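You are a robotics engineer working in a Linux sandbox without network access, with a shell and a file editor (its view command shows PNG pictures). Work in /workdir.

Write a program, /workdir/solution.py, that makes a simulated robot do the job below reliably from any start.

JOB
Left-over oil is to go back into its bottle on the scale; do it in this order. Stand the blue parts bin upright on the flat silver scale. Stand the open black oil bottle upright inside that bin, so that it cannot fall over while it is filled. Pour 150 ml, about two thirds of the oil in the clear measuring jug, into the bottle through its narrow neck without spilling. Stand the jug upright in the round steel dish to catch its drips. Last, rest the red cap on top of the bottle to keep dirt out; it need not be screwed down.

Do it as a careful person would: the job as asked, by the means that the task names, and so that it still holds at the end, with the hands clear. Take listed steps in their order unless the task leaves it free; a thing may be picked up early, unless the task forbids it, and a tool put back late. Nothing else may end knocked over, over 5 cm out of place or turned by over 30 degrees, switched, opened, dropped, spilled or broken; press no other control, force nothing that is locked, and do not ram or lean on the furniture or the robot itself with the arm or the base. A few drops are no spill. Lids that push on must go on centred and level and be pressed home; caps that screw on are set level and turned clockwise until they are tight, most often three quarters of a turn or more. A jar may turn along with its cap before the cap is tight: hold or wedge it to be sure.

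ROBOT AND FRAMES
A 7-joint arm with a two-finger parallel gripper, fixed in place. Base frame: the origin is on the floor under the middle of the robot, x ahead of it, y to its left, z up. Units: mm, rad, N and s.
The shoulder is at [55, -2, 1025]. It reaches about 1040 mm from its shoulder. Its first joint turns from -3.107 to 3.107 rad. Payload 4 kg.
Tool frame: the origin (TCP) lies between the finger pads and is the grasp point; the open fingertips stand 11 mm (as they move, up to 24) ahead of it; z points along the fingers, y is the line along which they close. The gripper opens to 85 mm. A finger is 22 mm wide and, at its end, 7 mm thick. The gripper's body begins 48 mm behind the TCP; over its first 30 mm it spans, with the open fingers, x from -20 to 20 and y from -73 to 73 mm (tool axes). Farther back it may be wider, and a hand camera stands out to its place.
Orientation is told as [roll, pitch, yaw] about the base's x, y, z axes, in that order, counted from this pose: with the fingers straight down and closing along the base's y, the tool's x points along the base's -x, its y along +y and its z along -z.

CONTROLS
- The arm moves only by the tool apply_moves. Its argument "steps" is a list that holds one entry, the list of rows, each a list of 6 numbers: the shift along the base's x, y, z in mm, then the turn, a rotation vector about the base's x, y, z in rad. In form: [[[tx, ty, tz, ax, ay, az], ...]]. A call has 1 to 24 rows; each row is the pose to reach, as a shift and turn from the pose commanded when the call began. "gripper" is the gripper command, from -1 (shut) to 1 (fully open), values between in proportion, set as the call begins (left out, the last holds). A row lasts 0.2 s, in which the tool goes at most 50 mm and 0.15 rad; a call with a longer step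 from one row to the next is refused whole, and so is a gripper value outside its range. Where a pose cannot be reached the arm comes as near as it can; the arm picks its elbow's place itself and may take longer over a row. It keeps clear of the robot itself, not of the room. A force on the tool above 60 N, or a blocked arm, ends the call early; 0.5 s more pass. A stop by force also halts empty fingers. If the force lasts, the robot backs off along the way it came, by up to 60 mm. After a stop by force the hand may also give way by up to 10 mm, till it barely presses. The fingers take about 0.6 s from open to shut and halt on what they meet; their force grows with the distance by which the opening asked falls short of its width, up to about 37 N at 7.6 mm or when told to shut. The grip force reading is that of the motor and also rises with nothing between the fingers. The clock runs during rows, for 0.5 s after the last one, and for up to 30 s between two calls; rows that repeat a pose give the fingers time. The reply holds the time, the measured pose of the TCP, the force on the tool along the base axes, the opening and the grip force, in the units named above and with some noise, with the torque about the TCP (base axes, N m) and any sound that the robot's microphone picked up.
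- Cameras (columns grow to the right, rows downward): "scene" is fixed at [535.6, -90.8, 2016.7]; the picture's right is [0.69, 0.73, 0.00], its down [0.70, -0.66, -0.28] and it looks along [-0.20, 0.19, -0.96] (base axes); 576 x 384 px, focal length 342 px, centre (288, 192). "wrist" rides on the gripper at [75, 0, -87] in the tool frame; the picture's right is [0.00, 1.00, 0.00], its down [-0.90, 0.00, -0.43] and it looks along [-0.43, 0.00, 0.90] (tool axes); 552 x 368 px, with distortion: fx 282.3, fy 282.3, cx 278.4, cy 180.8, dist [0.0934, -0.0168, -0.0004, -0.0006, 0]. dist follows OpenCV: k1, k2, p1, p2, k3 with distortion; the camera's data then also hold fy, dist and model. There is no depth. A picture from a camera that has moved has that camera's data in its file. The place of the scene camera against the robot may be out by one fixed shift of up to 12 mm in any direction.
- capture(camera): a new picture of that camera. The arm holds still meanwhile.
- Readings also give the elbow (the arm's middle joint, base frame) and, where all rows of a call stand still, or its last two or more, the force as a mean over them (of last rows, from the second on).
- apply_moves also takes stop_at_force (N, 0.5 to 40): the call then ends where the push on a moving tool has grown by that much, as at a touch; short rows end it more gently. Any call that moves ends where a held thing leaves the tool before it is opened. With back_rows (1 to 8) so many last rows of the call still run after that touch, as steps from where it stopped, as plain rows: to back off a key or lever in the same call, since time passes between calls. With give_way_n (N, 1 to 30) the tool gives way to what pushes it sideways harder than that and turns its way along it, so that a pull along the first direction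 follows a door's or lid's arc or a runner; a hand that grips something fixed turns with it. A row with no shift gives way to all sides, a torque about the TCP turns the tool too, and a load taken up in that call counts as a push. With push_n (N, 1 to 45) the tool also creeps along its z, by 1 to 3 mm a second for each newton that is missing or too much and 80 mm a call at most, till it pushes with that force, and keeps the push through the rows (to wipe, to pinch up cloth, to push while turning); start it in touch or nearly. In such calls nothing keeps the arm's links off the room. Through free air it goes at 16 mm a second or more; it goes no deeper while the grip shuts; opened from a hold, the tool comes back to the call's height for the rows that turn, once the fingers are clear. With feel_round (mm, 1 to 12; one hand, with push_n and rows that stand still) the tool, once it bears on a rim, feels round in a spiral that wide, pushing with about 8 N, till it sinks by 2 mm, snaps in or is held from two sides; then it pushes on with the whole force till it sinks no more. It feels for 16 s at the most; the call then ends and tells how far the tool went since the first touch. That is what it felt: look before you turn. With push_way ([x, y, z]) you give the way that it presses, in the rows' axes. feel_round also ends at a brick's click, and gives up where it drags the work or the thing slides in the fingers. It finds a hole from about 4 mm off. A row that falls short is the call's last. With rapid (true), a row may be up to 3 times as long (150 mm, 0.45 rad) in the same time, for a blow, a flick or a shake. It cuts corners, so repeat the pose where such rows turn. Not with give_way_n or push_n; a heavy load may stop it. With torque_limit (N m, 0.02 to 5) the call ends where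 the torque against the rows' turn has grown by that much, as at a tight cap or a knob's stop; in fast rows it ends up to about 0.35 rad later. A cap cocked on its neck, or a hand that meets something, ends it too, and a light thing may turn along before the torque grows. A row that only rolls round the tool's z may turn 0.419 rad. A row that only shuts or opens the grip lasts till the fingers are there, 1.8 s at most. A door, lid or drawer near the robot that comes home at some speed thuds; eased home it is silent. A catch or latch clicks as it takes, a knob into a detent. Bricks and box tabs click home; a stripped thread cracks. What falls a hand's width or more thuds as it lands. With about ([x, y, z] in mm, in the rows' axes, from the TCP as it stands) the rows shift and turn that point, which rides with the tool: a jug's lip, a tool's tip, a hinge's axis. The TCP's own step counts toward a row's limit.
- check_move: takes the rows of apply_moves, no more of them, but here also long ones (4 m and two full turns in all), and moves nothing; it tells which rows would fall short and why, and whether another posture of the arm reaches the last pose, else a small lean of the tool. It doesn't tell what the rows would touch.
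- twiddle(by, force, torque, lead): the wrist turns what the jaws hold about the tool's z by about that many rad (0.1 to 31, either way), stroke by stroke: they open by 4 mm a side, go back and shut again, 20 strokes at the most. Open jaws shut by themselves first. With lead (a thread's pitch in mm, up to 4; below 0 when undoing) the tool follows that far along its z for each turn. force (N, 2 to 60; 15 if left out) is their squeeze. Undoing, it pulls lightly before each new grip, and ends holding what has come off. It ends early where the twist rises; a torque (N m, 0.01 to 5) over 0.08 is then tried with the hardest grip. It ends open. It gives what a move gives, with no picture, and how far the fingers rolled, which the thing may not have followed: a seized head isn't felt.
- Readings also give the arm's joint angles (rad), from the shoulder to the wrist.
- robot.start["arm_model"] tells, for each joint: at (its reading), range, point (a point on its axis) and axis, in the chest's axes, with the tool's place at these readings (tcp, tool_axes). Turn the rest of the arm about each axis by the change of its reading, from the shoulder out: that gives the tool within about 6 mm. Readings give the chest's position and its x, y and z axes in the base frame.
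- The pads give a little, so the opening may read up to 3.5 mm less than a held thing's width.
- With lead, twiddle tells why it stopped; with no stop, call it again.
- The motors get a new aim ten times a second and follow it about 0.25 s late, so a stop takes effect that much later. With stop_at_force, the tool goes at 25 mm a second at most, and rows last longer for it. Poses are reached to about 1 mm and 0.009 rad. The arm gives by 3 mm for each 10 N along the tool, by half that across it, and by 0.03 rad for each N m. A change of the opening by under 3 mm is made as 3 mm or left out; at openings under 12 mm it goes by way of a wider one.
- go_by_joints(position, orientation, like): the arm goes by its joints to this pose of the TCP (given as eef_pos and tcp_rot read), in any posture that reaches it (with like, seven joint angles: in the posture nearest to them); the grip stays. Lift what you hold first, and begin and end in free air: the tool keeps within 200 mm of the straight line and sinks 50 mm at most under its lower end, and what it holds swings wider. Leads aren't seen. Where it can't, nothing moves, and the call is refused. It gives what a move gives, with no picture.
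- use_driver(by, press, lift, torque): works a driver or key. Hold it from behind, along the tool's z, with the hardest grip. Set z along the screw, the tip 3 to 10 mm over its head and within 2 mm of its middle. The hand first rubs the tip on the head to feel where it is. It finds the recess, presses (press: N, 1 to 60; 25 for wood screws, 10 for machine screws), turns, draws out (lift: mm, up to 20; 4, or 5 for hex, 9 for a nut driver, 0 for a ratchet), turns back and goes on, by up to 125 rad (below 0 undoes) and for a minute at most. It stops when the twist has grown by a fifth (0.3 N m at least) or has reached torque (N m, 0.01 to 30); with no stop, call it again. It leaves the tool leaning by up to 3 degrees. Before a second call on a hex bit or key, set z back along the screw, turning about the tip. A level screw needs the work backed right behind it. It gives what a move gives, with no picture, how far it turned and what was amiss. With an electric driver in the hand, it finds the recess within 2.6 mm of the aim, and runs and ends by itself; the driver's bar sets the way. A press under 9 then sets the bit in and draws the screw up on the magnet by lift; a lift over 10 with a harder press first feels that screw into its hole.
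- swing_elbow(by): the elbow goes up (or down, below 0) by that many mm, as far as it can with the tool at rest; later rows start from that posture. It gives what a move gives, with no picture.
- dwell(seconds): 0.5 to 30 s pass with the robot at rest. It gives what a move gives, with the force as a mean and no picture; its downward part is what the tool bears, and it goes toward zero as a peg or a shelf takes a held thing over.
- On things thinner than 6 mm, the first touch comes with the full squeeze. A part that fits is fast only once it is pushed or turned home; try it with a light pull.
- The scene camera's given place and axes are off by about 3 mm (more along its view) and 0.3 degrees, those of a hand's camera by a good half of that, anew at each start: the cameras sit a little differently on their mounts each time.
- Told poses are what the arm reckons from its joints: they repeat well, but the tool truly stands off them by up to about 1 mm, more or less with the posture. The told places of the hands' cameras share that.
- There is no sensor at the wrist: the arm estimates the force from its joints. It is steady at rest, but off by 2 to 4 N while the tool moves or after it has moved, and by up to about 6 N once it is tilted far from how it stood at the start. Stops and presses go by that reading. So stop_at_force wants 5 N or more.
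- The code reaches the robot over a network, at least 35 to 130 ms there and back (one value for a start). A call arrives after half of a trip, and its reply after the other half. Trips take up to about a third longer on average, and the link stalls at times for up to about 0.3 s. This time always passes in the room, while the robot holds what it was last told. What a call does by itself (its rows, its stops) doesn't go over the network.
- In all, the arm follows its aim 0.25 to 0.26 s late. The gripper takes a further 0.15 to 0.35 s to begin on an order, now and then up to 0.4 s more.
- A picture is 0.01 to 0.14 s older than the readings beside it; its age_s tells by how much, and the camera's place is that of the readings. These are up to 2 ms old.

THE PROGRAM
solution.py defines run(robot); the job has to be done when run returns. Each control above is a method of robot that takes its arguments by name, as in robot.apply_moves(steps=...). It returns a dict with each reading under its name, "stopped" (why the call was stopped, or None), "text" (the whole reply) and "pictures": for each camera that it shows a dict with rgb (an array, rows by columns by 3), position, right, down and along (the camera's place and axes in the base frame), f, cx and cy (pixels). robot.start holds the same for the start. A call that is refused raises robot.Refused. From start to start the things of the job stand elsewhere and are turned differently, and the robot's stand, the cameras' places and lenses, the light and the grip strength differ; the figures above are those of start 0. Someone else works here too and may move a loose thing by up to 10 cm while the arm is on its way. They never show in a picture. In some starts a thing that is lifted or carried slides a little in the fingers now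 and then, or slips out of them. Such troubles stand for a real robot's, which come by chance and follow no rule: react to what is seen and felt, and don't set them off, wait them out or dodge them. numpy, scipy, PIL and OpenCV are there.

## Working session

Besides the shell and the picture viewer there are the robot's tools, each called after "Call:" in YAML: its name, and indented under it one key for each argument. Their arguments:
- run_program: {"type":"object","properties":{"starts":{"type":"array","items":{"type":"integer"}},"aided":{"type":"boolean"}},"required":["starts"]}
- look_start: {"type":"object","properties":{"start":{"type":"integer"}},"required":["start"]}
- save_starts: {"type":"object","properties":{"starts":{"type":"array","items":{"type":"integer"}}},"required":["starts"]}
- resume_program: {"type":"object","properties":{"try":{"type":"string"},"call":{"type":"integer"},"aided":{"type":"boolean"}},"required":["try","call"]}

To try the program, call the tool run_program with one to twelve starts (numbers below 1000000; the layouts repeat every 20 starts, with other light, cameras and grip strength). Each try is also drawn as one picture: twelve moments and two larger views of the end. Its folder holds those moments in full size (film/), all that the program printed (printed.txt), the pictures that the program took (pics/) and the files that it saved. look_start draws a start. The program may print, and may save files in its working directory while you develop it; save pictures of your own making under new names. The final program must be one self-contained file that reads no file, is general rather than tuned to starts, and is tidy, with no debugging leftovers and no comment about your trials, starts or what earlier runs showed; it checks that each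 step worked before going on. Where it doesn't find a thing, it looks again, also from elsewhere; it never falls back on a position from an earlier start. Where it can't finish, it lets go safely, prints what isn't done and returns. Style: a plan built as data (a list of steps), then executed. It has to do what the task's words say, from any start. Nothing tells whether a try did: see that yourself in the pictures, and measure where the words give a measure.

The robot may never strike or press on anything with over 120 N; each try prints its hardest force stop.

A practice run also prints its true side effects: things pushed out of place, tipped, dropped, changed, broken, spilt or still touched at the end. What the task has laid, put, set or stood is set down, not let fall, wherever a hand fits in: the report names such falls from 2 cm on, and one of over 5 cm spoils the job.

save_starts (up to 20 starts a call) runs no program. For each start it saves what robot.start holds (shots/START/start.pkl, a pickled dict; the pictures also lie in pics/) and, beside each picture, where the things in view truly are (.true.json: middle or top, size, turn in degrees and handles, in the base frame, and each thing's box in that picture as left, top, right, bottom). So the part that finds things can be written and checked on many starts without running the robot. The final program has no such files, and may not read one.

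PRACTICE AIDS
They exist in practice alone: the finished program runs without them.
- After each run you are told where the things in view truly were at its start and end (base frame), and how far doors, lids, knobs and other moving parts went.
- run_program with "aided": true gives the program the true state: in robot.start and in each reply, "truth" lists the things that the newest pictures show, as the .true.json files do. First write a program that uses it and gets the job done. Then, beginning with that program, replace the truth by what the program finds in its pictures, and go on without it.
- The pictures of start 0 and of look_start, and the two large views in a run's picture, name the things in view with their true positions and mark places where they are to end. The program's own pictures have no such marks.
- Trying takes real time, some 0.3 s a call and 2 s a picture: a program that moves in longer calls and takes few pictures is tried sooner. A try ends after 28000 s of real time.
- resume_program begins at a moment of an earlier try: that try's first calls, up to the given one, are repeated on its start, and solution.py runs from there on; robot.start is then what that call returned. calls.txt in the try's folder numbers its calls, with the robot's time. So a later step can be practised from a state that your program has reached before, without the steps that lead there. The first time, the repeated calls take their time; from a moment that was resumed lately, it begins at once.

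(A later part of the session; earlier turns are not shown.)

```bash
cd /workdir/src; cat d_job.py
```

```text
# ---------------------------------------------------------------- the job

@dataclass
class Option:
    """One way to make a move: its cost so far, the tool's route, and what it stands for."""
    cost: float
    route: list
    choice: object = None


def drawn_back(T, distance):
    return T @ pose(-Z * distance)


def level_distance(A, B):
    return np.linalg.norm(A[:2, 3] - B[:2, 3])


class Job:
    def __init__(self, robot):
        self.arm = Arm(robot)
        self.things = {}                     # name: pose, as it last stood
        self.homes = {}                      # name: pose, as it last stood free on the bench
        self.held = self.grip = None         # the thing in the hand, and the tool's pose in its frame
        self.slid = 0.0                      # how far that thing has slid since it was taken
        self.way_out = []                    # leads the empty hand away from the thing it is at
        self.weights = {}                    # name: what the scale showed once that thing was on it
        self.poured, self.tilt = 0.0, None   # oil that has reached the scale, and the jug's furthest tilt
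        self.unweighed = 0.0                 # oil that should have left the jug since the last weighing

    # ---- choosing moves

    def others(self, *but):
        things = {name: T for name, T in self.things.items() if name not in (*but, self.held)}
        return dict(things, robot=pose(self.arm.model.shoulder))

    def carried(self):
        return self.arm.pose @ inverse(self.grip)

    @staticmethod
    def load(name, grip):
        """The hand with a thing in it, as balls in the tool frame."""
        return np.vstack([hand_balls(HANDLING[name].thickness[1]), moved_balls(inverse(grip), skin(name))])

    def cheapest(self, options, what, any_posture=False):
        """The cheapest option in reach, and the posture to begin it in."""
        options = sorted((o for o in options if o.cost < 100), key=lambda o: o.cost)
        best, least, posture = None, 40.0, None
        for first in range(0, len(options), 64):
            batch = options[first:first + 64]
            if batch[0].cost + 1 > least:
                break
            strain, postures = self.arm.model.rate([o.route for o in batch], self.arm.joints, any_posture)
            costs = strain + [o.cost for o in batch]
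            if costs.min() < least:
                best, least, posture = batch[costs.argmin()], costs.min(), postures[costs.argmin()]
        if best is None:
            raise Trouble(f"found no way to {what}")
        return best, posture

    def choose(self, options, what):
        """The best option. An empty hand also goes to where its route begins, in the posture that suits it."""
        if self.held:
            return self.cheapest(options, what)[0]
        self.back_out()
        best, posture = self.cheapest(options, what, any_posture=True)
        self.arm.jump(best.route[0], posture)
        return best

    def back_out(self):
        """Draws the empty hand back from the thing it is at, and raises it into free air."""
        way, self.way_out = self.way_out, []
        self.arm.move(*way, speed=90)
        here = self.arm.pose
        if here[2, 3] > FREE_AIR - 10:
            return
        outward = unit(self.arm.model.wrist(here) * (1, 1, 0))
        options = []
        for inward in (-80, 0, 80, 160):
            for lean in (0, 0.3, 0.6):
                leaning = turned_about(here[:3, 3], turn(np.cross(outward, Z), lean)) @ here
                route = [here, shifted(at_height(leaning, FREE_AIR), -inward * outward)]
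                crowded = crowding(between(*route, [0.3, 1]), hand_balls(self.arm.width), self.others())
                options.append(Option(abs(inward) / 80 + 2 * lean + min(crowded, 25), route))
        self.arm.move(self.cheapest(options, "raise the hand")[0].route[1])

    # ---- looking

    def scene_picture(self):
        return Picture(self.arm.capture("scene"), arm_blocks(self.arm.model, self.arm.joints))

    def wrist_picture(self):
        hiding = finger_blocks(self.arm.pose, self.arm.width)
        if self.held:
            hiding.append(placed(self.carried(), skin(self.held)[:, :3]))
        return Picture(self.arm.capture("wrist"), hiding)

    def viewpoints(self, point, heights):
        """Tool poses from which the wrist camera has a clear view of a point, each with its cost."""
        if self.held:
            free_side = np.sign(self.grip[1, 2])
            aims = [(free_side * aside, down) for aside in (0.15, 0.4, 0.65) for down in (-0.35, -0.15, 0.05, 0.25)]
            holds = [(turn(Z, yaw) @ turn(Y, pitch) @ self.grip[:3, :3], abs(pitch))
                     for yaw in all_round(24) for pitch in (-0.6, -0.3, 0, 0.3, 0.6)]
        else:
            aims = [(0, -0.1)]
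            holds = [(tool_axes(heading, lean), 0) for heading in all_round(12) for lean in (0.35, 0.6, 0.85)]
        for (axes, cost), aim, height in itertools.product(holds, aims, heights):
            ray = axes @ unit(np.append(aim, 1) @ CAMERA_AXES)
            if -ray[2] > 0.62:
                distance = (point[2] - BENCH - height) / ray[2]
                T = pose(point - distance * ray - axes @ CAMERA_AT, axes)
                blocking = dict(self.others(), **({self.held: T @ inverse(self.grip)} if self.held else {}))
                if gap(point - np.outer(np.arange(60, distance - 40, 20), ray), blocking).min() > 18:
                    yield T, cost + distance / 40 + 15 * (1 + ray[2]) - 8

    def view(self, point, what, heights=(390, 440), dislike=lambda T: 0):
        """Brings the wrist camera to where it sees a point; gives the way back."""
        here, options = self.arm.pose, []
        balls = self.load(self.held, self.grip) if self.held else hand_balls(85)
        for T, cost in self.viewpoints(point, heights):
            if placed(T, balls[:, :3])[:, 2].min() < BENCH + 50:
                continue
            if self.held:
                over = at_height(T, max(T[2, 3], here[2, 3]))
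                options.append(Option(cost + dislike(T) + apart(here, T)[1], [here, at_height(here, over[2, 3]), over, T]))
            else:
                options.append(Option(cost + dislike(T), [self.arm.model.perch(T), T]))
        options = sorted(options, key=lambda o: o.cost)[:900]
        for option in options:
            option.cost += crowding(option.route[bool(self.held):], balls, self.others())
        route = self.choose(options, f"look at {what}").route
        if not self.held and self.arm.width < 80:
            self.arm.grip(85)
        self.arm.move(*route[1:])
        return route[-2::-1]

    def levels(self, name):
        """The heights at which a thing may stand, the one it is thought to be at first."""
        levels = [self.things[name][2, 3]] if name in self.things else []
        levels.append(BENCH)
        if name in HANDLING and HANDLING[name].target in self.things:
            levels.append((self.things[HANDLING[name].target] @ HANDLING[name].rests[0][0])[2, 3])
        return [z for i, z in enumerate(levels) if all(abs(z - other) > 6 for other in levels[:i])]

    def surveyed(self, picture, name, level):
        """The places at which a scene picture shows a thing."""
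        fits = sightings(picture, name, at_height(pose(self.arm.model.shoulder), level)[:3, 3], 950, 7)
        return [fit.pose for fit in fits if fit.match > LOOKS[name].sure]

    def survey(self, _=None):
        """Learns where all the things stand."""
        picture = self.scene_picture()
        for name in LOOKS:
            for T in self.surveyed(picture, name, BENCH)[:1]:
                self.things[name] = T
        for name in LOOKS:
            if name not in self.things:
                self.inspect(name)
        self.homes = dict(self.things)

    def knows_all(self, _):
        return set(self.things) == set(LOOKS)

    def shows_elsewhere(self, picture, name):
        """Whether a picture shows a thing well away from its place, which is then corrected."""
        T = self.things[name]
        best = best_fit(picture, name, T)
        if level_distance(best.pose, T) < 25 or best.match < max(LOOKS[name].sure, locate(picture, name, T, 20).match + 0.1):
            return False
        self.things[name] = best.pose
        return True

    def keep_track(self):
        """Follows the things that stand free on the bench with the scene camera; gives those that were moved."""
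        picture = self.scene_picture()
        taken = {part for name in HANDLING if name != self.held and self.covers(name) for part in (name, *BENEATH[name])}
        return [name for name in LOOKS if name not in (*taken, self.held) and self.shows_elsewhere(picture, name)]

    def covers(self, name):
        """Whether a thing stands on or in its target, be it only in part."""
        target = HANDLING[name].target
        outline = placed(at_height(self.things[name], self.things[target][2, 3]), skin(name)[:, :3])
        return gap(outline, {target: self.things[target]}).min() < 2

    def likely_places(self, name):
        """Where a thing was last, then wherever else the cameras show it as the hand roams over the bench."""
        levels = self.levels(name)
        if name in self.things:
            yield self.things[name]
        middle = np.mean([T[:2, 3] for T in self.things.values()] or [(500, 0)], 0)
        for swing, reach in ((0, 450), (0.7, 450), (-0.7, 450), (0, 700), (0.6, 700), (-0.6, 700)):
            lookout = turn(Z, math.atan2(middle[1], middle[0]) + swing) @ (reach, 0, BENCH)
            try:
                self.view(lookout, "the bench", (480,))
            except Trouble:
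                continue
            scene, wrist = self.scene_picture(), self.wrist_picture()
            for level in levels:
                fits = sightings(wrist, name, lookout + Z * (level - BENCH), 450, 5)
                yield from [fit.pose for fit in fits if fit.match > LOOKS[name].sure][:1]
                yield from self.surveyed(scene, name, level)[:1]

    def look_down(self, name, near, dislike=lambda T: 0):
        """The pose of a thing at or near a given one, as seen from above; None if it is not there."""
        self.things[name] = near
        self.view(top_of(name, near), f"the {name}", dislike=dislike)
        fit = best_stance(self.wrist_picture(), name, righted(near), self.levels(name))
        if fit.match < LOOKS[name].sure:
            return None
        return fit.pose if level_distance(near, fit.pose) < 40 else self.look_down(name, fit.pose, dislike)

    def inspect(self, name):
        """Finds a thing's pose with the wrist camera."""
        last = dict(self.things)
        for near in self.likely_places(name):
            found = self.look_down(name, near)
            self.things = dict(last)
            if found is not None:
                self.things[name] = found
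                return
        raise Trouble(f"did not find the {name}")

    def pinpoint(self, name):
        """Finds a thing's pose from two sides, so that the camera's slight offset on its mount drops out."""
        self.inspect(name)
        first, side = self.things[name], self.arm.pose[:3, 1]
        second = self.look_down(name, first, lambda T: 10 * max(0, 0.4 + T[:3, 1] @ side))
        if second is not None:
            if level_distance(first, second) > 15:
                raise Trouble(f"the {name} did not stay in its place")
            a, b, u, v = (complex(*p[:2]) for p in (first[:3, 3], second[:3, 3], side, self.arm.pose[:3, 1]))
            middle = (a * v - b * u) / (v - u) if abs(v - u) > 1 else (a + b) / 2
            self.things[name] = pose((middle.real, middle.imag, first[2, 3]), first[:3, :3])

    def check_place(self, name):
        """Makes sure that a thing is still in its place, as far as the wrist camera sees from where it is."""
        picture, T = self.wrist_picture(), self.things[name]
        there = settle(picture, name, T)
        if there.match < 0.8 * LOOKS[name].sure or level_distance(there.pose, T) > 10 or self.shows_elsewhere(picture, name):
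            raise Trouble(f"the {name} is no longer where it was")

    # ---- picking and placing

    def carry(self, name, grip, start, goal, rim):
        """The best way to bring a held thing from the tool pose `start` over a rim of some height to a goal."""
        balls, here, ways = self.load(name, grip), start @ inverse(grip), []
        lowest = max(here[2, 3], rim + HOVER)
        for height in sorted({lowest, max(lowest, BENCH + 190), max(lowest, BENCH + 285)}):
            route = [at_height(here, height) @ grip, at_height(goal, height) @ grip, at_height(goal, rim + HOVER) @ grip]
            crowded = crowding(route, balls, self.others(name))
            ways.append(Option(crowded + (height - lowest) / 100 + 0.3 * apart(here, goal)[1], [start, *route, goal @ grip]))
            if not crowded:
                break
        best = min(ways, key=lambda o: o.cost)
        best.cost += crowding(best.route[-2:], balls, self.others(name, *BENEATH[name]))
        return best

    def carries(self, name, grip, start):
        """Ways to carry a held thing to its place."""
        how, options = HANDLING[name], []
        target = self.things[how.target]
        for rest, cost in how.rests:
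            way = self.carry(name, grip, start, target @ rest, top_of(how.target, target)[2])
            options.append(Option(way.cost + cost, way.route, rest))
        return options

    def returns(self, name, grip, start):
        """The way to carry a held thing back to where it stood on the bench."""
        return [self.carry(name, grip, start, self.homes[name], BENCH + 20)]

    def pours(self, name, grip, start):
        """Ways to carry the jug from the tool pose `start` to the bottle and tilt it there."""
        mouth, balls, options = placed(self.things["bottle"], MOUTH), self.load(name, grip), []
        for yaw in all_round(24):
            poses = [pouring_pose(mouth, yaw, tilt) @ grip for tilt in np.radians([0, 20, 40, 55, 70, 84])]
            route = [start, at_height(start, max(start[2, 3], poses[0][2, 3])), poses[0],
                     jug_over(mouth, yaw, HOVER) @ grip, *poses]
            cost = crowding(route[1:], balls, self.others(name, "bottle")) + apart(start, poses[0])[1]
            options.append(Option(cost, route, yaw))
        return options

    def approach(self, name, onward):
        """Brings the open fingers round a thing, in a grip that suits the moves that `onward` offers."""
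        how, start, options = HANDLING[name], self.things[name], []
        for grip, cost in how.grips:
            T = start @ grip
            hover = drawn_back(T, how.standoffs[0])
            route = [self.arm.model.perch(hover), hover, T]
            cost += crowding(route, hand_balls(how.opening), self.others(name))
            cost += crowding(route[:2], hand_balls(how.opening), {name: start})
            if cost < 100:
                options += [Option(cost + o.cost, route + o.route, grip)
                            for o in onward(name, how.loaded(grip), shifted(T, Z * LIFT))]
        grip = self.choose(options, f"take the {name}").choice
        self.arm.grip(how.opening)
        for standoff in how.standoffs:
            self.arm.move(drawn_back(start @ grip, standoff))
            self.way_out = [drawn_back(start @ grip, how.standoffs[0])]
            self.check_place(name)
        self.arm.move(drawn_back(start @ grip, 45), speed=90)
        self.arm.move(start @ grip, speed=25, stop_at_force=12.0)
        return grip

    def pick(self, name, onward):
        how = HANDLING[name]
        self.pinpoint(name)
        if not self.covers(name):
            self.homes[name] = at_height(righted(self.things[name]), BENCH)
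        grip = self.approach(name, onward)
        self.arm.grip(how.squeeze)
        self.held, self.grip, self.slid, self.way_out = name, how.loaded(grip), 0.0, []
        self.check_grip()
        self.arm.move(shifted(self.arm.pose, Z * LIFT), speed=40)
        self.check_grip()

    def holding(self):
        least, most = HANDLING[self.held].thickness
        return least < self.arm.width < most

    def check_grip(self):
        if not self.holding():
            raise Trouble(f"the fingers do not hold the {self.held}")

    def lower(self, goal, above=HOVER):
        """Lowers the held thing from some height over a pose till it touches; gives how much too high it then is."""
        self.arm.move(shifted(goal @ self.grip, Z * above), speed=25, stop_at_force=12.0)
        touched = self.arm.touch_down(above + 10)
        self.check_grip()
        if not touched:
            raise Trouble(f"the {self.held} met nothing beneath it")
        return self.carried()[2, 3] - goal[2, 3]

    def seat(self, goal):
        """Feels for the place at which a snug thing slips over the rim beneath it, lifting it between the tries."""
        first = height = self.lower(goal)
        for shift in HONEYCOMB[1:]:
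            if height < max(12, first - 8):
                return
            self.arm.move(shifted(self.arm.pose, Z * 6), speed=40)
            height = self.lower(shifted(goal, shift), first + 5)
        raise Trouble(f"the {self.held} did not go home")

    def put(self, name):
        """Carries the held thing to its place, lowers it till it stands, and lets go."""
        how = HANDLING[name]
        best = self.choose(self.carries(name, self.grip, self.arm.pose), f"carry the {name}")
        self.arm.move(*best.route[1:-1], speed=130)
        self.check_grip()
        if how.target in self.keep_track():
            raise Trouble(f"the {how.target} is no longer where it was")
        goal = self.things[how.target] @ best.choice
        (self.seat if how.snug else self.lower)(goal)
        self.release(at_height(self.carried(), goal[2, 3]))

    def release(self, where):
        self.things[self.held] = righted(where)
        self.arm.grip(HANDLING[self.held].opening)
        self.held, self.way_out = None, [drawn_back(self.arm.pose, 70)]

    def let_go(self, _=None):
        """Sets a held thing back on the bench, notes where one has slipped out, and takes the hand clear."""
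        name = self.held
        if name and self.holding():
            self.arm.move(shifted(self.arm.pose, Z * 15), speed=40)
            route = self.choose(self.returns(name, self.grip, self.arm.pose), f"put the {name} back").route
            self.arm.move(*route[1:-1], speed=130)
            self.lower(self.homes[name])
        if name:
            self.release(at_height(self.carried(), BENCH))
        self.back_out()

    def is_clear(self, _):
        return not self.held and self.arm.pose[2, 3] > FREE_AIR - 10

    def transfer(self, name):
        """Brings a thing to its place. One that lies badly on its target is first taken off it again."""
        target = HANDLING[name].target
        if self.held == name:
            way = self.view(top_of(target, self.things[target]), f"the {target}")
            self.check_place(target)
            self.arm.move(*way)
        else:
            if self.covers(name):
                self.pick(name, self.returns)
                self.let_go()
            self.keep_track()
            self.pinpoint(target)
            self.pick(name, self.carries)
        self.put(name)

    def in_place(self, name):
        """Whether a thing stands upright where it belongs."""
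        how = HANDLING[name]
        self.inspect(name)
        T, target = self.things[name], self.things[how.target]
        return T[2, 2] > UPRIGHT and any(level_distance(T, goal) < how.leeway and abs(T[2, 3] - goal[2, 3]) < 6
                                         for goal in (target @ rest for rest, _ in how.rests))

    def on_scale(self, name):
        """Whether a thing is in its place and the scale shows its weight."""
        if not self.in_place(name):
            return False
        self.weights[name] = self.weigh()
        return self.weights[name] > self.weights.get(HANDLING[name].target, 0) + 50

    # ---- pouring

    def weigh(self):
        """Reads the scale, from further places where the display is not plain."""
        eyes = []
        for _ in range(4):
            way = self.view(placed(self.things["scale"], DISPLAY), "the display", range(220, 470, 40), lambda T: sum(
                10 * max(0, 1 - np.linalg.norm(placed(T, CAMERA_AT) - eye) / 150) for eye in eyes))
            grams = grams_shown(self.wrist_picture(), self.things["scale"])
            eyes.append(placed(self.arm.pose, CAMERA_AT))
            self.arm.move(*way)
            if grams is not None:
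                return grams
        raise Trouble("could not read the scale")

    def tap_bottle(self, yaw):
        """Touches the mouth lightly with the jug's foot. That tells how far the jug has slid, and wakes the scale."""
        mouth = placed(self.things["bottle"], MOUTH)
        self.arm.move(jug_over(mouth, yaw, HOVER) @ self.grip, speed=90)
        slid = self.lower(jug_over(mouth, yaw, 0))
        self.grip, self.slid = pose(Z * slid) @ self.grip, self.slid + slid
        self.arm.move(jug_over(mouth, yaw, HOVER) @ self.grip, pouring_pose(mouth, yaw, 0) @ self.grip, speed=90)

    def tilt_jug(self, yaw, tilt, rate):
        mouth, now = placed(self.things["bottle"], MOUTH), math.acos(min(1, self.carried()[2, 2]))
        tilts = np.linspace(now, tilt, math.ceil(abs(tilt - now) / rate / 0.2) + 2)
        self.arm.follow([pouring_pose(mouth, yaw, t) @ self.grip for t in tilts[1:]])

    def bring_jug(self):
        """Holds the jug ready beside the mouth; gives the way that it faces."""
        if not self.held:
            self.keep_track()
            self.pinpoint("bottle")
            self.pinpoint("dish")
            self.pick("jug", self.pours)
        best = self.choose(self.pours("jug", self.grip, self.arm.pose), "pour")
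        self.arm.move(*best.route[1:3], speed=130)
        self.tap_bottle(best.choice)
        return best.choice

    def pour_portion(self, yaw):
        """Tilts the jug further than before: briskly till the oil nears the lip, then slowly."""
        tilt, self.unweighed = next_portion(self.tilt, OIL_TO_POUR - self.poured)
        try:
            self.tilt_jug(yaw, DRY_TILT if self.tilt is None else self.tilt - 0.06, 0.28)
            self.tilt_jug(yaw, tilt, 0.025)
            self.tilt = tilt
            self.arm.wait(6)
        finally:
            self.tilt_jug(yaw, 0, 0.3)
        self.tap_bottle(yaw)

    def weigh_oil(self):
        poured = self.weigh() - self.weights["bottle"]
        if not 0.3 * self.unweighed - 8 < poured - self.poured < OIL_TO_POUR + 50:
            raise Trouble("the scale does not show the oil that was poured")
        self.poured, self.unweighed = poured, 0.0

    def pour(self, name):
        """Pours in portions and weighs after each. A jug that has slid far is set down and taken anew."""
        while not self.poured_enough(name) and (self.unweighed or (self.tilt or 0) < TILTS[-1]):
            yaw = self.bring_jug()
            if self.slid < SLIDE_LIMIT and not self.unweighed:
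                self.pour_portion(yaw)
            if self.unweighed:
                self.weigh_oil()
            if self.slid >= SLIDE_LIMIT:
                self.let_go()

    def poured_enough(self, _):
        return self.poured >= OIL_TO_POUR - OIL_MARGIN


# ---------------------------------------------------------------- the plan

class Step(NamedTuple):
    words: str
    thing: str
    do: Callable
    worked: Callable


PLAN = [
    Step("find the things", None, Job.survey, Job.knows_all),
    Step("stand the bin on the scale", "bin", Job.transfer, Job.on_scale),
    Step("stand the bottle in the bin", "bottle", Job.transfer, Job.on_scale),
    Step("pour 150 ml of oil into the bottle", "jug", Job.pour, Job.poured_enough),
    Step("stand the jug in the dish", "jug", Job.transfer, Job.in_place),
    Step("rest the cap on the bottle", "cap", Job.transfer, Job.in_place),
]
WITHDRAW = Step("let go and take the hand clear", None, Job.let_go, Job.is_clear)
ATTEMPTS = 6


def carry_out(job, step, mishaps):
    """Tries a step till its check passes; tells whether it did."""
    for attempt in range(ATTEMPTS):
        try:
            if attempt:
                job.let_go()
            step.do(job, step.thing)
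            if step.worked(job, step.thing):
                return True
            print(f"Could not yet {step.words}: its check failed.")
        except mishaps as mishap:
            print(f"Could not yet {step.words}: {mishap}.")
    return False


def run(robot):
    job, left = Job(robot), list(PLAN)
    mishaps = (Trouble, robot.Refused)
    while left and carry_out(job, left[0], mishaps):
        left.pop(0)
    carry_out(job, WITHDRAW, mishaps)
    print(f"Poured {job.poured / OIL_DENSITY:.0f} ml by the scale.")
    print("Not done: " + "; ".join(step.words for step in left) + "." if left else "All steps are done.")
```

```bash
cd /workdir/src; cat c_vision.py c_vision2.py
```

```text
# ---------------------------------------------------------------- pictures

class Picture:
    """A camera's picture, split into channels that hardly depend on brightness and colour cast."""

    def __init__(self, data, hiding=()):
        self.eye = np.array(data["position"], float)
        self.axes = np.array([data["right"], data["down"], data["along"]], float)
        self.focal = np.array([data["f"], data.get("fy", data["f"])])
        self.centre = np.array([data["cx"], data["cy"]]) - 0.5
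        self.lens = data.get("dist", (0, 0, 0, 0, 0))
        self.rgb = np.asarray(data["rgb"], np.float32)
        red, green, blue = np.moveaxis(np.log(cv2.GaussianBlur(self.rgb, (0, 0), 0.6) + 15), 2, 0)
        self.channels = {"light": (red + green + blue) / 3, "warm light": red, "cold light": blue, "blue": blue - red,
                         "red": red - green, "yellow": green - blue, "green": green - (red + blue) / 2}
        self.open = np.ones(red.shape, np.float32)
        self.open[:2] = self.open[-2:] = self.open[:, :2] = self.open[:, -2:] = 0
        for corners in hiding:
            cv2.fillConvexPoly(self.open, cv2.convexHull(np.round(self.project(corners)).astype(np.int32)), 0)
        self.blurred = {}

    def project(self, points):
        local = (points - self.eye) @ self.axes.T
        x, y = np.moveaxis(local[..., :2] / np.maximum(local[..., 2:], 5), -1, 0)
        k1, k2, p1, p2, k3 = self.lens
        r2 = np.minimum(x * x + y * y, 2.5)
        gain = 1 + r2 * (k1 + r2 * (k2 + r2 * k3))
        bent = [x * gain + 2 * p1 * x * y + p2 * (r2 + 2 * x * x), y * gain + p1 * (r2 + 2 * y * y) + 2 * p2 * x * y]
        return np.stack(bent, -1) * self.focal + self.centre

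    def zoom(self, point):
        """Pixels to the mm at a point."""
        return self.focal[0] / max((point - self.eye) @ self.axes[2], 40)

    def grain(self, point, size=0.8):
        """The blur, in pixels, that suits details of a size in mm at a point."""
        return max(0.75, round(4 * size * self.zoom(point)) / 4)

    @staticmethod
    def sample(image, pixels):
        flat = pixels.astype(np.float32).reshape(-1, pixels.shape[-2], 2)
        return cv2.remap(image, flat, None, cv2.INTER_LINEAR).reshape(pixels.shape[:-1] + image.shape[2:])

    def channel(self, name, blur):
        if (name, blur) not in self.blurred:
            self.blurred[name, blur] = cv2.GaussianBlur(self.channels[name], (0, 0), blur)
        return self.blurred[name, blur]

    def normals(self, T, stroke):
        """Where a stroke of a thing at pose T lies in the picture, and the way outwards from it."""
        pixels = self.project(placed(T, stroke.points))
        along = unit(self.project(placed(T, stroke.points + stroke.tangents)) - pixels + 1e-9)
        return pixels, np.stack([-along[:, 1], along[:, 0]], 1)

    def contrast(self, cue, pixels, normals, blur):
        """How clearly the picture shows a cue at these places; about 1 or more where it is plain."""
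        image, reach = self.channel(cue.channel, blur), (blur + 0.8) * normals
        inside, outside = self.sample(image, pixels - reach), self.sample(image, pixels + reach)
        if cue.kind == "line":
            return (self.sample(image, pixels) - (inside + outside) / 2 - 0.3 * np.abs(inside - outside)) / cue.size
        return np.abs(inside - outside) / cue.size if cue.kind == "edge" else (inside - outside) / cue.size

    def sharpness(self, cue, pixels, normals, blur):
        """From 0 to 1, how far a cue is plain, peaks at these very places, and runs along the contour."""
        here, before, beyond = (np.maximum(self.contrast(cue, pixels + step * (blur + 2) * normals, normals, blur), 0)
                                for step in (0, -1, 1))
        askew = np.abs(self.contrast(cue, pixels, normals[:, ::-1] * (1, -1), blur))
        return np.tanh(1.5 * here) * np.clip(1.5 - (np.maximum(before, beyond) + 1.8 * askew) / (here + 1e-6), 0, 1)


# ---------------------------------------------------------------- how the things look

@dataclass(frozen=True)
class Cue:
    """A "step" of this size from outside to inside, an "edge" either way, or a thin "line"."""
    channel: str
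    size: float
    kind: str = "step"


@dataclass
class Stroke:
    """Points along a contour in a thing's frame; seen from the camera, its inside lies to the left."""
    cue: Cue
    points: np.ndarray
    tangents: np.ndarray
    weight: float = 1.0
    exact: bool = True


def closed(line):
    return np.vstack([line, line[:1]])


def loop(cue, corners, count, steps=None, **more):
    points = spaced(closed(corners), 3 * count, steps)
    return Stroke(cue, points[1::3], unit(points[2::3] - points[::3]), **more)


def ring(radius, z, x=0.0):
    return rounded(radius, radius, radius, z, 48, x)


def block(*ranges):
    return np.stack(np.meshgrid(*ranges), -1).reshape(-1, 3).astype(float)


def silhouette(cue, parts, eye, count, **more):
    """The outline of a union of convex parts, as seen from `eye`."""
    along = unit(np.vstack(parts).mean(0) - eye)
    right = unit(np.cross(along, (0.3, 0.9, 0.1)))
    axes = np.array([right, np.cross(along, right), along])

    def flat(points):
        local = (points - eye) @ axes.T
        return 1000 * local[:, :2] / np.maximum(local[:, 2:], 5)

    rims = [part[cv2.convexHull(flat(part).astype(np.float32), clockwise=True, returnPoints=False)[:, 0]]
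            for part in parts]
    steps = [steps_along(closed(flat(rim))) for rim in rims]
    points, tangents = [], []
    for i, rim in enumerate(rims):
        outline = loop(cue, rim, math.ceil(count * sum(steps[i]) / max(map(sum, steps))), steps[i])
        free = np.ones(len(outline.points), bool)
        for other in rims[:i] + rims[i + 1:]:
            corners = flat(other)
            sides, to = unit(np.roll(corners, -1, 0) - corners), flat(outline.points)[:, None] - corners
            free &= (sides[:, 0] * to[..., 1] - sides[:, 1] * to[..., 0]).max(1) > -0.5
        points.append(outline.points[free])
        tangents.append(outline.tangents[free])
    return Stroke(cue, np.vstack(points), np.vstack(tangents), **more)


BIN_WALLS = [np.vstack([block((64 * side, 75 * side), (-113.5, 113.5), 0), block((64 * side, 74.5 * side), (-117, 117), 124.5)])
             for side in (-1, 1)]
BIN_WALLS += [np.vstack([block((-75, 75), 113.5, 0), block((-74.5, 74.5), (112, 117), 124.5)]),
              np.vstack([block((-75, 75), (-113.5, 113.5), 0), block((-74, 74), (-117, 114), 67)])]
BOTTLE_BODY = np.vstack([rounded(*section, 48) for section in
                         [(51, 24, 16, 0), (54, 26, 18, 8), (55.5, 28.5, 19, 141), (55.5, 25.5, 19, 157), (38, 22.5, 18, 175),
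                          (22, 19, 18, 190)]])
BOTTLE_NECK = np.vstack([ring(17, 188), ring(17, 210)])
CAP_SHELL = np.vstack([ring(20.3, 0), ring(20.3, 19), ring(18.3, 22)])
JUG_HANDLE = [np.vstack([block(58, (-10, 10), (127, 139)), block(89, (-10, 10), (125, 134)), block(98, (-10, 10), 122.5)]),
              np.vstack([block((90.5, 99), (-10, 10), 122.5), block((88, 95.5), (-6, 6), 36)])]


def jug_rim():
    angle = all_round(120)
    radius = 59.3 + 11.2 * np.exp(-((angle - math.pi) / 0.3) ** 2)
    return np.stack([radius * np.cos(angle), radius * np.sin(angle), np.full(120, 145.0)], 1)


def bin_strokes(eye):
    return [silhouette(Cue("blue", 0.35), BIN_WALLS, eye, 70)]


def scale_strokes(eye):
    display, button = rounded(30, 12, 0.1, 18, 40, 1) + (0, -86, 0), ring(9, 21, 56) + (0, -86, 0)
    return [loop(Cue("light", 0.3), rounded(84, 108.6, 14, 18, 120), 70),
            loop(Cue("green", 0.05), display, 14, weight=0.2, exact=False),
            loop(Cue("light", -0.4), button, 8, weight=0.2)]


def bottle_strokes(eye):
    return [silhouette(Cue("cold light", -0.3), [BOTTLE_BODY, BOTTLE_NECK], eye, 60),
            loop(Cue("cold light", -0.2), ring(16.5, 210), 36, weight=0.6)]


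def jug_strokes(eye):
    return [loop(Cue("light", 0.03, "line"), jug_rim(), 120),
            silhouette(Cue("light", 0.08, "edge"), JUG_HANDLE, eye, 30, weight=0.3, exact=False),
            silhouette(Cue("yellow", 0.2), [np.vstack([ring(47, 3), ring(48.3, 31)])], eye, 40, weight=0.7, exact=False)]


def dish_strokes(eye):
    return [loop(Cue("light", 0.25), ring(75.5, 41), 60), loop(Cue("light", 0.15, "edge"), ring(63, 14), 40, weight=0.4)]


def cap_strokes(eye):
    return [silhouette(Cue("red", 0.3), [CAP_SHELL], eye, 48)]


@dataclass(frozen=True)
class Looks:
    strokes: Callable     # the contours for an eye at a given place in the thing's frame
    patch: Cue            # the patch of colour by which it is spotted, with its radius and height
    radius: float
    height: float
    detail: float         # the size of what a first, coarse search has to make out
    period: float         # the turn after which it looks the same; 0 for a round thing
    sure: float           # the match from which a fit is believed


LOOKS = {
    "bin": Looks(bin_strokes, Cue("blue", 0.35), 100, 100, 4, 2 * math.pi, 0.42),
    "scale": Looks(scale_strokes, Cue("light", 0.4), 95, 18, 4, 2 * math.pi, 0.55),
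    "bottle": Looks(bottle_strokes, Cue("warm light", -0.8), 42, 130, 2, math.pi, 0.38),
    "jug": Looks(jug_strokes, Cue("yellow", 0.4), 48, 25, 1.2, 2 * math.pi, 0.22),
    "dish": Looks(dish_strokes, Cue("light", 0.4), 70, 20, 2, 0, 0.3),
    "cap": Looks(cap_strokes, Cue("red", 0.3), 21, 15, 2, 0, 0.45),
}


def strokes_of(name, T, picture):
    return [s for s in LOOKS[name].strokes(placed(inverse(T), picture.eye)) if len(s.points)]


# ---------------------------------------------------------------- fitting shapes to pictures

class Fit(NamedTuple):
    match: float
    pose: np.ndarray


def match_of(fit):
    return fit.match


def grid(spread, step, first=X, second=Y):
    """Shifts that fill a disc."""
    line = np.arange(-(spread // step), spread // step + 1) * step
    a, b = np.meshgrid(line, line)
    inside = np.hypot(a, b) <= spread
    return np.outer(a[inside], first) + np.outer(b[inside], second)


def likeness(picture, name, T, shifts, blur):
    """A rough measure of how well a thing's contours suit the picture, for each shift of pose T."""
    total = np.zeros(len(shifts))
    for stroke in strokes_of(name, T, picture):
        pixels = picture.project(placed(T, stroke.points) + shifts[:, None])
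        plain = np.tanh(picture.contrast(stroke.cue, pixels, picture.normals(T, stroke)[1], blur))
        seen = picture.sample(picture.open, pixels)
        total += stroke.weight * (seen * plain + (1 - seen) * 0.15).mean(1)
    return total


def match(picture, name, T):
    """From 0 to 1, how much of a thing's contours shows exactly where pose T puts it."""
    shown = open_share = weight = 0.0
    for stroke in strokes_of(name, T, picture):
        pixels, normals = picture.normals(T, stroke)
        seen = picture.sample(picture.open, pixels)
        sharp = picture.sharpness(stroke.cue, pixels, normals, picture.grain(placed(T, stroke.points[0])))
        shown += stroke.weight * (seen * sharp).mean()
        open_share += stroke.weight * seen.mean()
        weight += stroke.weight
    return shown / max((open_share + weight / 2) / 1.5, 0.6 * weight)


def refine(picture, name, T, freedoms):
    """Draws a thing's contours onto the edges near them. `freedoms` are small moves of the pose, of about 1 mm."""
    for reach in (4, 4, 3, 2, 2):
        rows, misses = [], []
        for stroke in strokes_of(name, T, picture):
            pixels, normals = picture.normals(T, stroke)
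            blur = picture.grain(placed(T, stroke.points[0]))
            across = np.arange(-reach, reach + 0.1, 0.25)
            probes = pixels + max(1, blur) * across[:, None, None] * normals
            plain = picture.contrast(stroke.cue, probes, normals, blur) * (picture.sample(picture.open, probes).min(0) > 0.9)
            peak = (plain * np.exp(-0.5 * (across / reach) ** 2)[:, None]).argmax(0)
            near = np.maximum(plain - 0.6 * plain[peak, np.arange(len(peak))], 0) * (abs(across[:, None] - across[peak]) < 1.6)
            miss = across @ near / (near.sum(0) + 1e-9)
            weight = np.tanh(np.maximum(plain.max(0), 0)) * (1 if stroke.exact else 0.2) / (1 + (2 * miss / reach) ** 2)
            weight = np.sqrt(weight * stroke.weight / len(peak))
            rows.append(weight[:, None] * np.stack([((picture.project(placed(free(T, 1), stroke.points)) - pixels)
                                                     * normals).sum(1) for free in freedoms], 1))
            misses.append(weight * miss * max(1, blur))
        J = np.vstack(rows)
        amounts = np.linalg.solve(J.T @ J + 1e-3 * np.eye(len(freedoms)), J.T @ np.concatenate(misses))
        for free, amount in zip(freedoms, amounts):
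            T = free(T, amount)
    return T


def sliding(way):
    return lambda T, amount: shifted(T, amount * way)


def turning(axis):
    return lambda T, amount: turned_about(T[:3, 3], turn(axis, amount / 70)) @ T


def settle(picture, name, T):
    """The fit of a standing thing at about pose T. Its distance is left free, as the camera's place is not exact."""
    sight = top_of(name, T) - picture.eye
    freedoms = [sliding(X), sliding(Y), sliding(unit(sight) / 2)] + [turning(Z)] * bool(LOOKS[name].period)
    fitted = refine(picture, name, T, freedoms)
    sunk = sight * (fitted[2, 3] - T[2, 3]) / sight[2]
    off_level = np.linalg.norm(sunk) / (6 + 0.025 * np.linalg.norm(sight))
    return Fit(match(picture, name, fitted) / (1 + off_level ** 4), shifted(fitted, -sunk))


def leaning(picture, name, T):
    """The best fit of a thing that leans, as on an edge, with its top about where pose T puts it."""
    top = top_of(name, T)
    blur, shifts = picture.grain(top, LOOKS[name].detail), grid(40, 2)
    poses = [turned_about(top, turn(turn(Z, way) @ X, angle)) @ shifted(T, 50 * angle * Z)
             for way in all_round(12) for angle in (0.1, 0.2, 0.3)]
    scores = np.array([likeness(picture, name, S, shifts, blur) for S in poses])
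    freedoms = [free(axis) for free in (sliding, turning) for axis in (X, Y, Z)]
    fits = [refine(picture, name, refine(picture, name, shifted(poses[i], shifts[scores[i].argmax()]), freedoms), freedoms)
            for i in np.argsort(-scores.max(1))[:3]]
    return max((Fit(match(picture, name, S), S) for S in fits), key=match_of)


def locate(picture, name, start, spread):
    """The best fit of a standing thing, turned any way, within a distance of `start`."""
    looks = LOOKS[name]
    top = top_of(name, start)
    blur = picture.grain(top, looks.detail)
    shifts = grid(spread, 1.5 * max(blur, 1) / picture.zoom(top))
    poses = [start @ standing(0, 0, 0, yaw) for yaw in np.arange(0, looks.period + 0.01, 0.08)]
    scores = np.array([likeness(picture, name, T, shifts, blur) for T in poses])
    best = scores.max(1)
    peaks = sorted(np.flatnonzero(best == ndimage.maximum_filter(best, 5, mode="wrap")), key=lambda i: -best[i])
    fits = [settle(picture, name, shifted(poses[i], shifts[scores[i].argmax()])) for i in peaks[:3]]
    return max(fits, key=match_of)


def spots(picture, name, centre, spread, count):
    """Places on the level of `centre` where a patch of a thing's colour and size shows, the plainest first."""
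    looks = LOOKS[name]
    line = np.arange(-spread - 2 * looks.radius, spread + 2 * looks.radius, looks.radius / 5)
    places = centre + line[:, None, None] * X + line[:, None] * Y
    pixels = picture.project(places + looks.height * Z)
    seen, channel = picture.sample(picture.open, pixels), picture.channel(looks.patch.channel, 1.0)
    values = np.tanh((picture.sample(channel, pixels) - np.median(channel[picture.open > 0])) / looks.patch.size) * seen
    patch = ndimage.gaussian_filter(values, 2.5) - 0.8 * ndimage.gaussian_filter(values, 7)
    peaks = (patch == ndimage.maximum_filter(patch, 7)) & (patch > 0.05)
    peaks &= np.linalg.norm(places - centre, axis=-1) < spread
    return places[peaks][np.argsort(-patch[peaks])[:count]]


def finger_blocks(tool, opening):
    """Convex pieces that cover the gripper as the wrist camera sees it."""
    half = opening / 2
    tip = 25 - 13 * (opening / 85) ** 2
    pieces = [block((-22, 22), (-66, 66), (-75, -47))]
    for side in (-1, 1):
        pieces += [block((-12, 12), (side * (half - 1), side * (half + 9)), (tip - 40, tip + 1)),
                   block((-14, 14), (side * (half + 4), side * (half + 18)), (tip - 62, tip - 28)),
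                   np.vstack([block((-20, 20), (side * (half + 6), side * (half + 27)), tip - 47),
                              block((-20, 20), (side * 12, side * 66), -68)])]
    return [placed(tool, piece) for piece in pieces]


def arm_blocks(model, joints):
    """Convex pieces that cover the arm as the scene camera sees it."""
    at, _, points, _ = model.forward(joints[None])
    places = [points[0, 0] - 100 * Z, points[0, 1], points[0, 3], points[0, 5], at[0]]
    ball = np.vstack([ring(62, 0), ring(40, 50), ring(40, -50)])
    mast = np.vstack([ring(50, 0), ring(50, 1750)]) + np.append(MAST, 0)
    return [np.vstack([a + ball, b + ball]) for a, b in zip(places, places[1:])] + [mast]


def sightings(picture, name, centre, spread, count):
    """The likeliest places for a thing within `spread` of `centre`, the best first."""
    found = [locate(picture, name, pose(place), max(8 + 0.4 * LOOKS[name].radius, 15 / picture.zoom(place)))
             for place in spots(picture, name, centre, spread, count)]
    return sorted(found, key=match_of, reverse=True)


def best_fit(picture, name, near):
    """The best place for a standing thing at or round about the pose `near`."""
    return max([locate(picture, name, near, 22), *sightings(picture, name, near[:3, 3], 220, 3)], key=match_of)


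def best_stance(picture, name, near, levels):
    """The best fit of a thing that stands on one of the levels (likeliest the first), or else leans."""
    best = best_fit(picture, name, at_height(near, levels[0]))
    if best.match > LOOKS[name].sure + 0.2:
        return best
    others = (best_fit(picture, name, at_height(near, level)) for level in levels[1:])
    best = max([best] + [fit for fit in others if fit.match > 1.15 * best.match], key=match_of)
    tipped = max((leaning(picture, name, T) for T in (near, best.pose)), key=match_of)
    leans = LOOKS[name].period and tipped.pose[2, 2] < UPRIGHT and tipped.match > best.match + 0.08
    return tipped if leans else best
```

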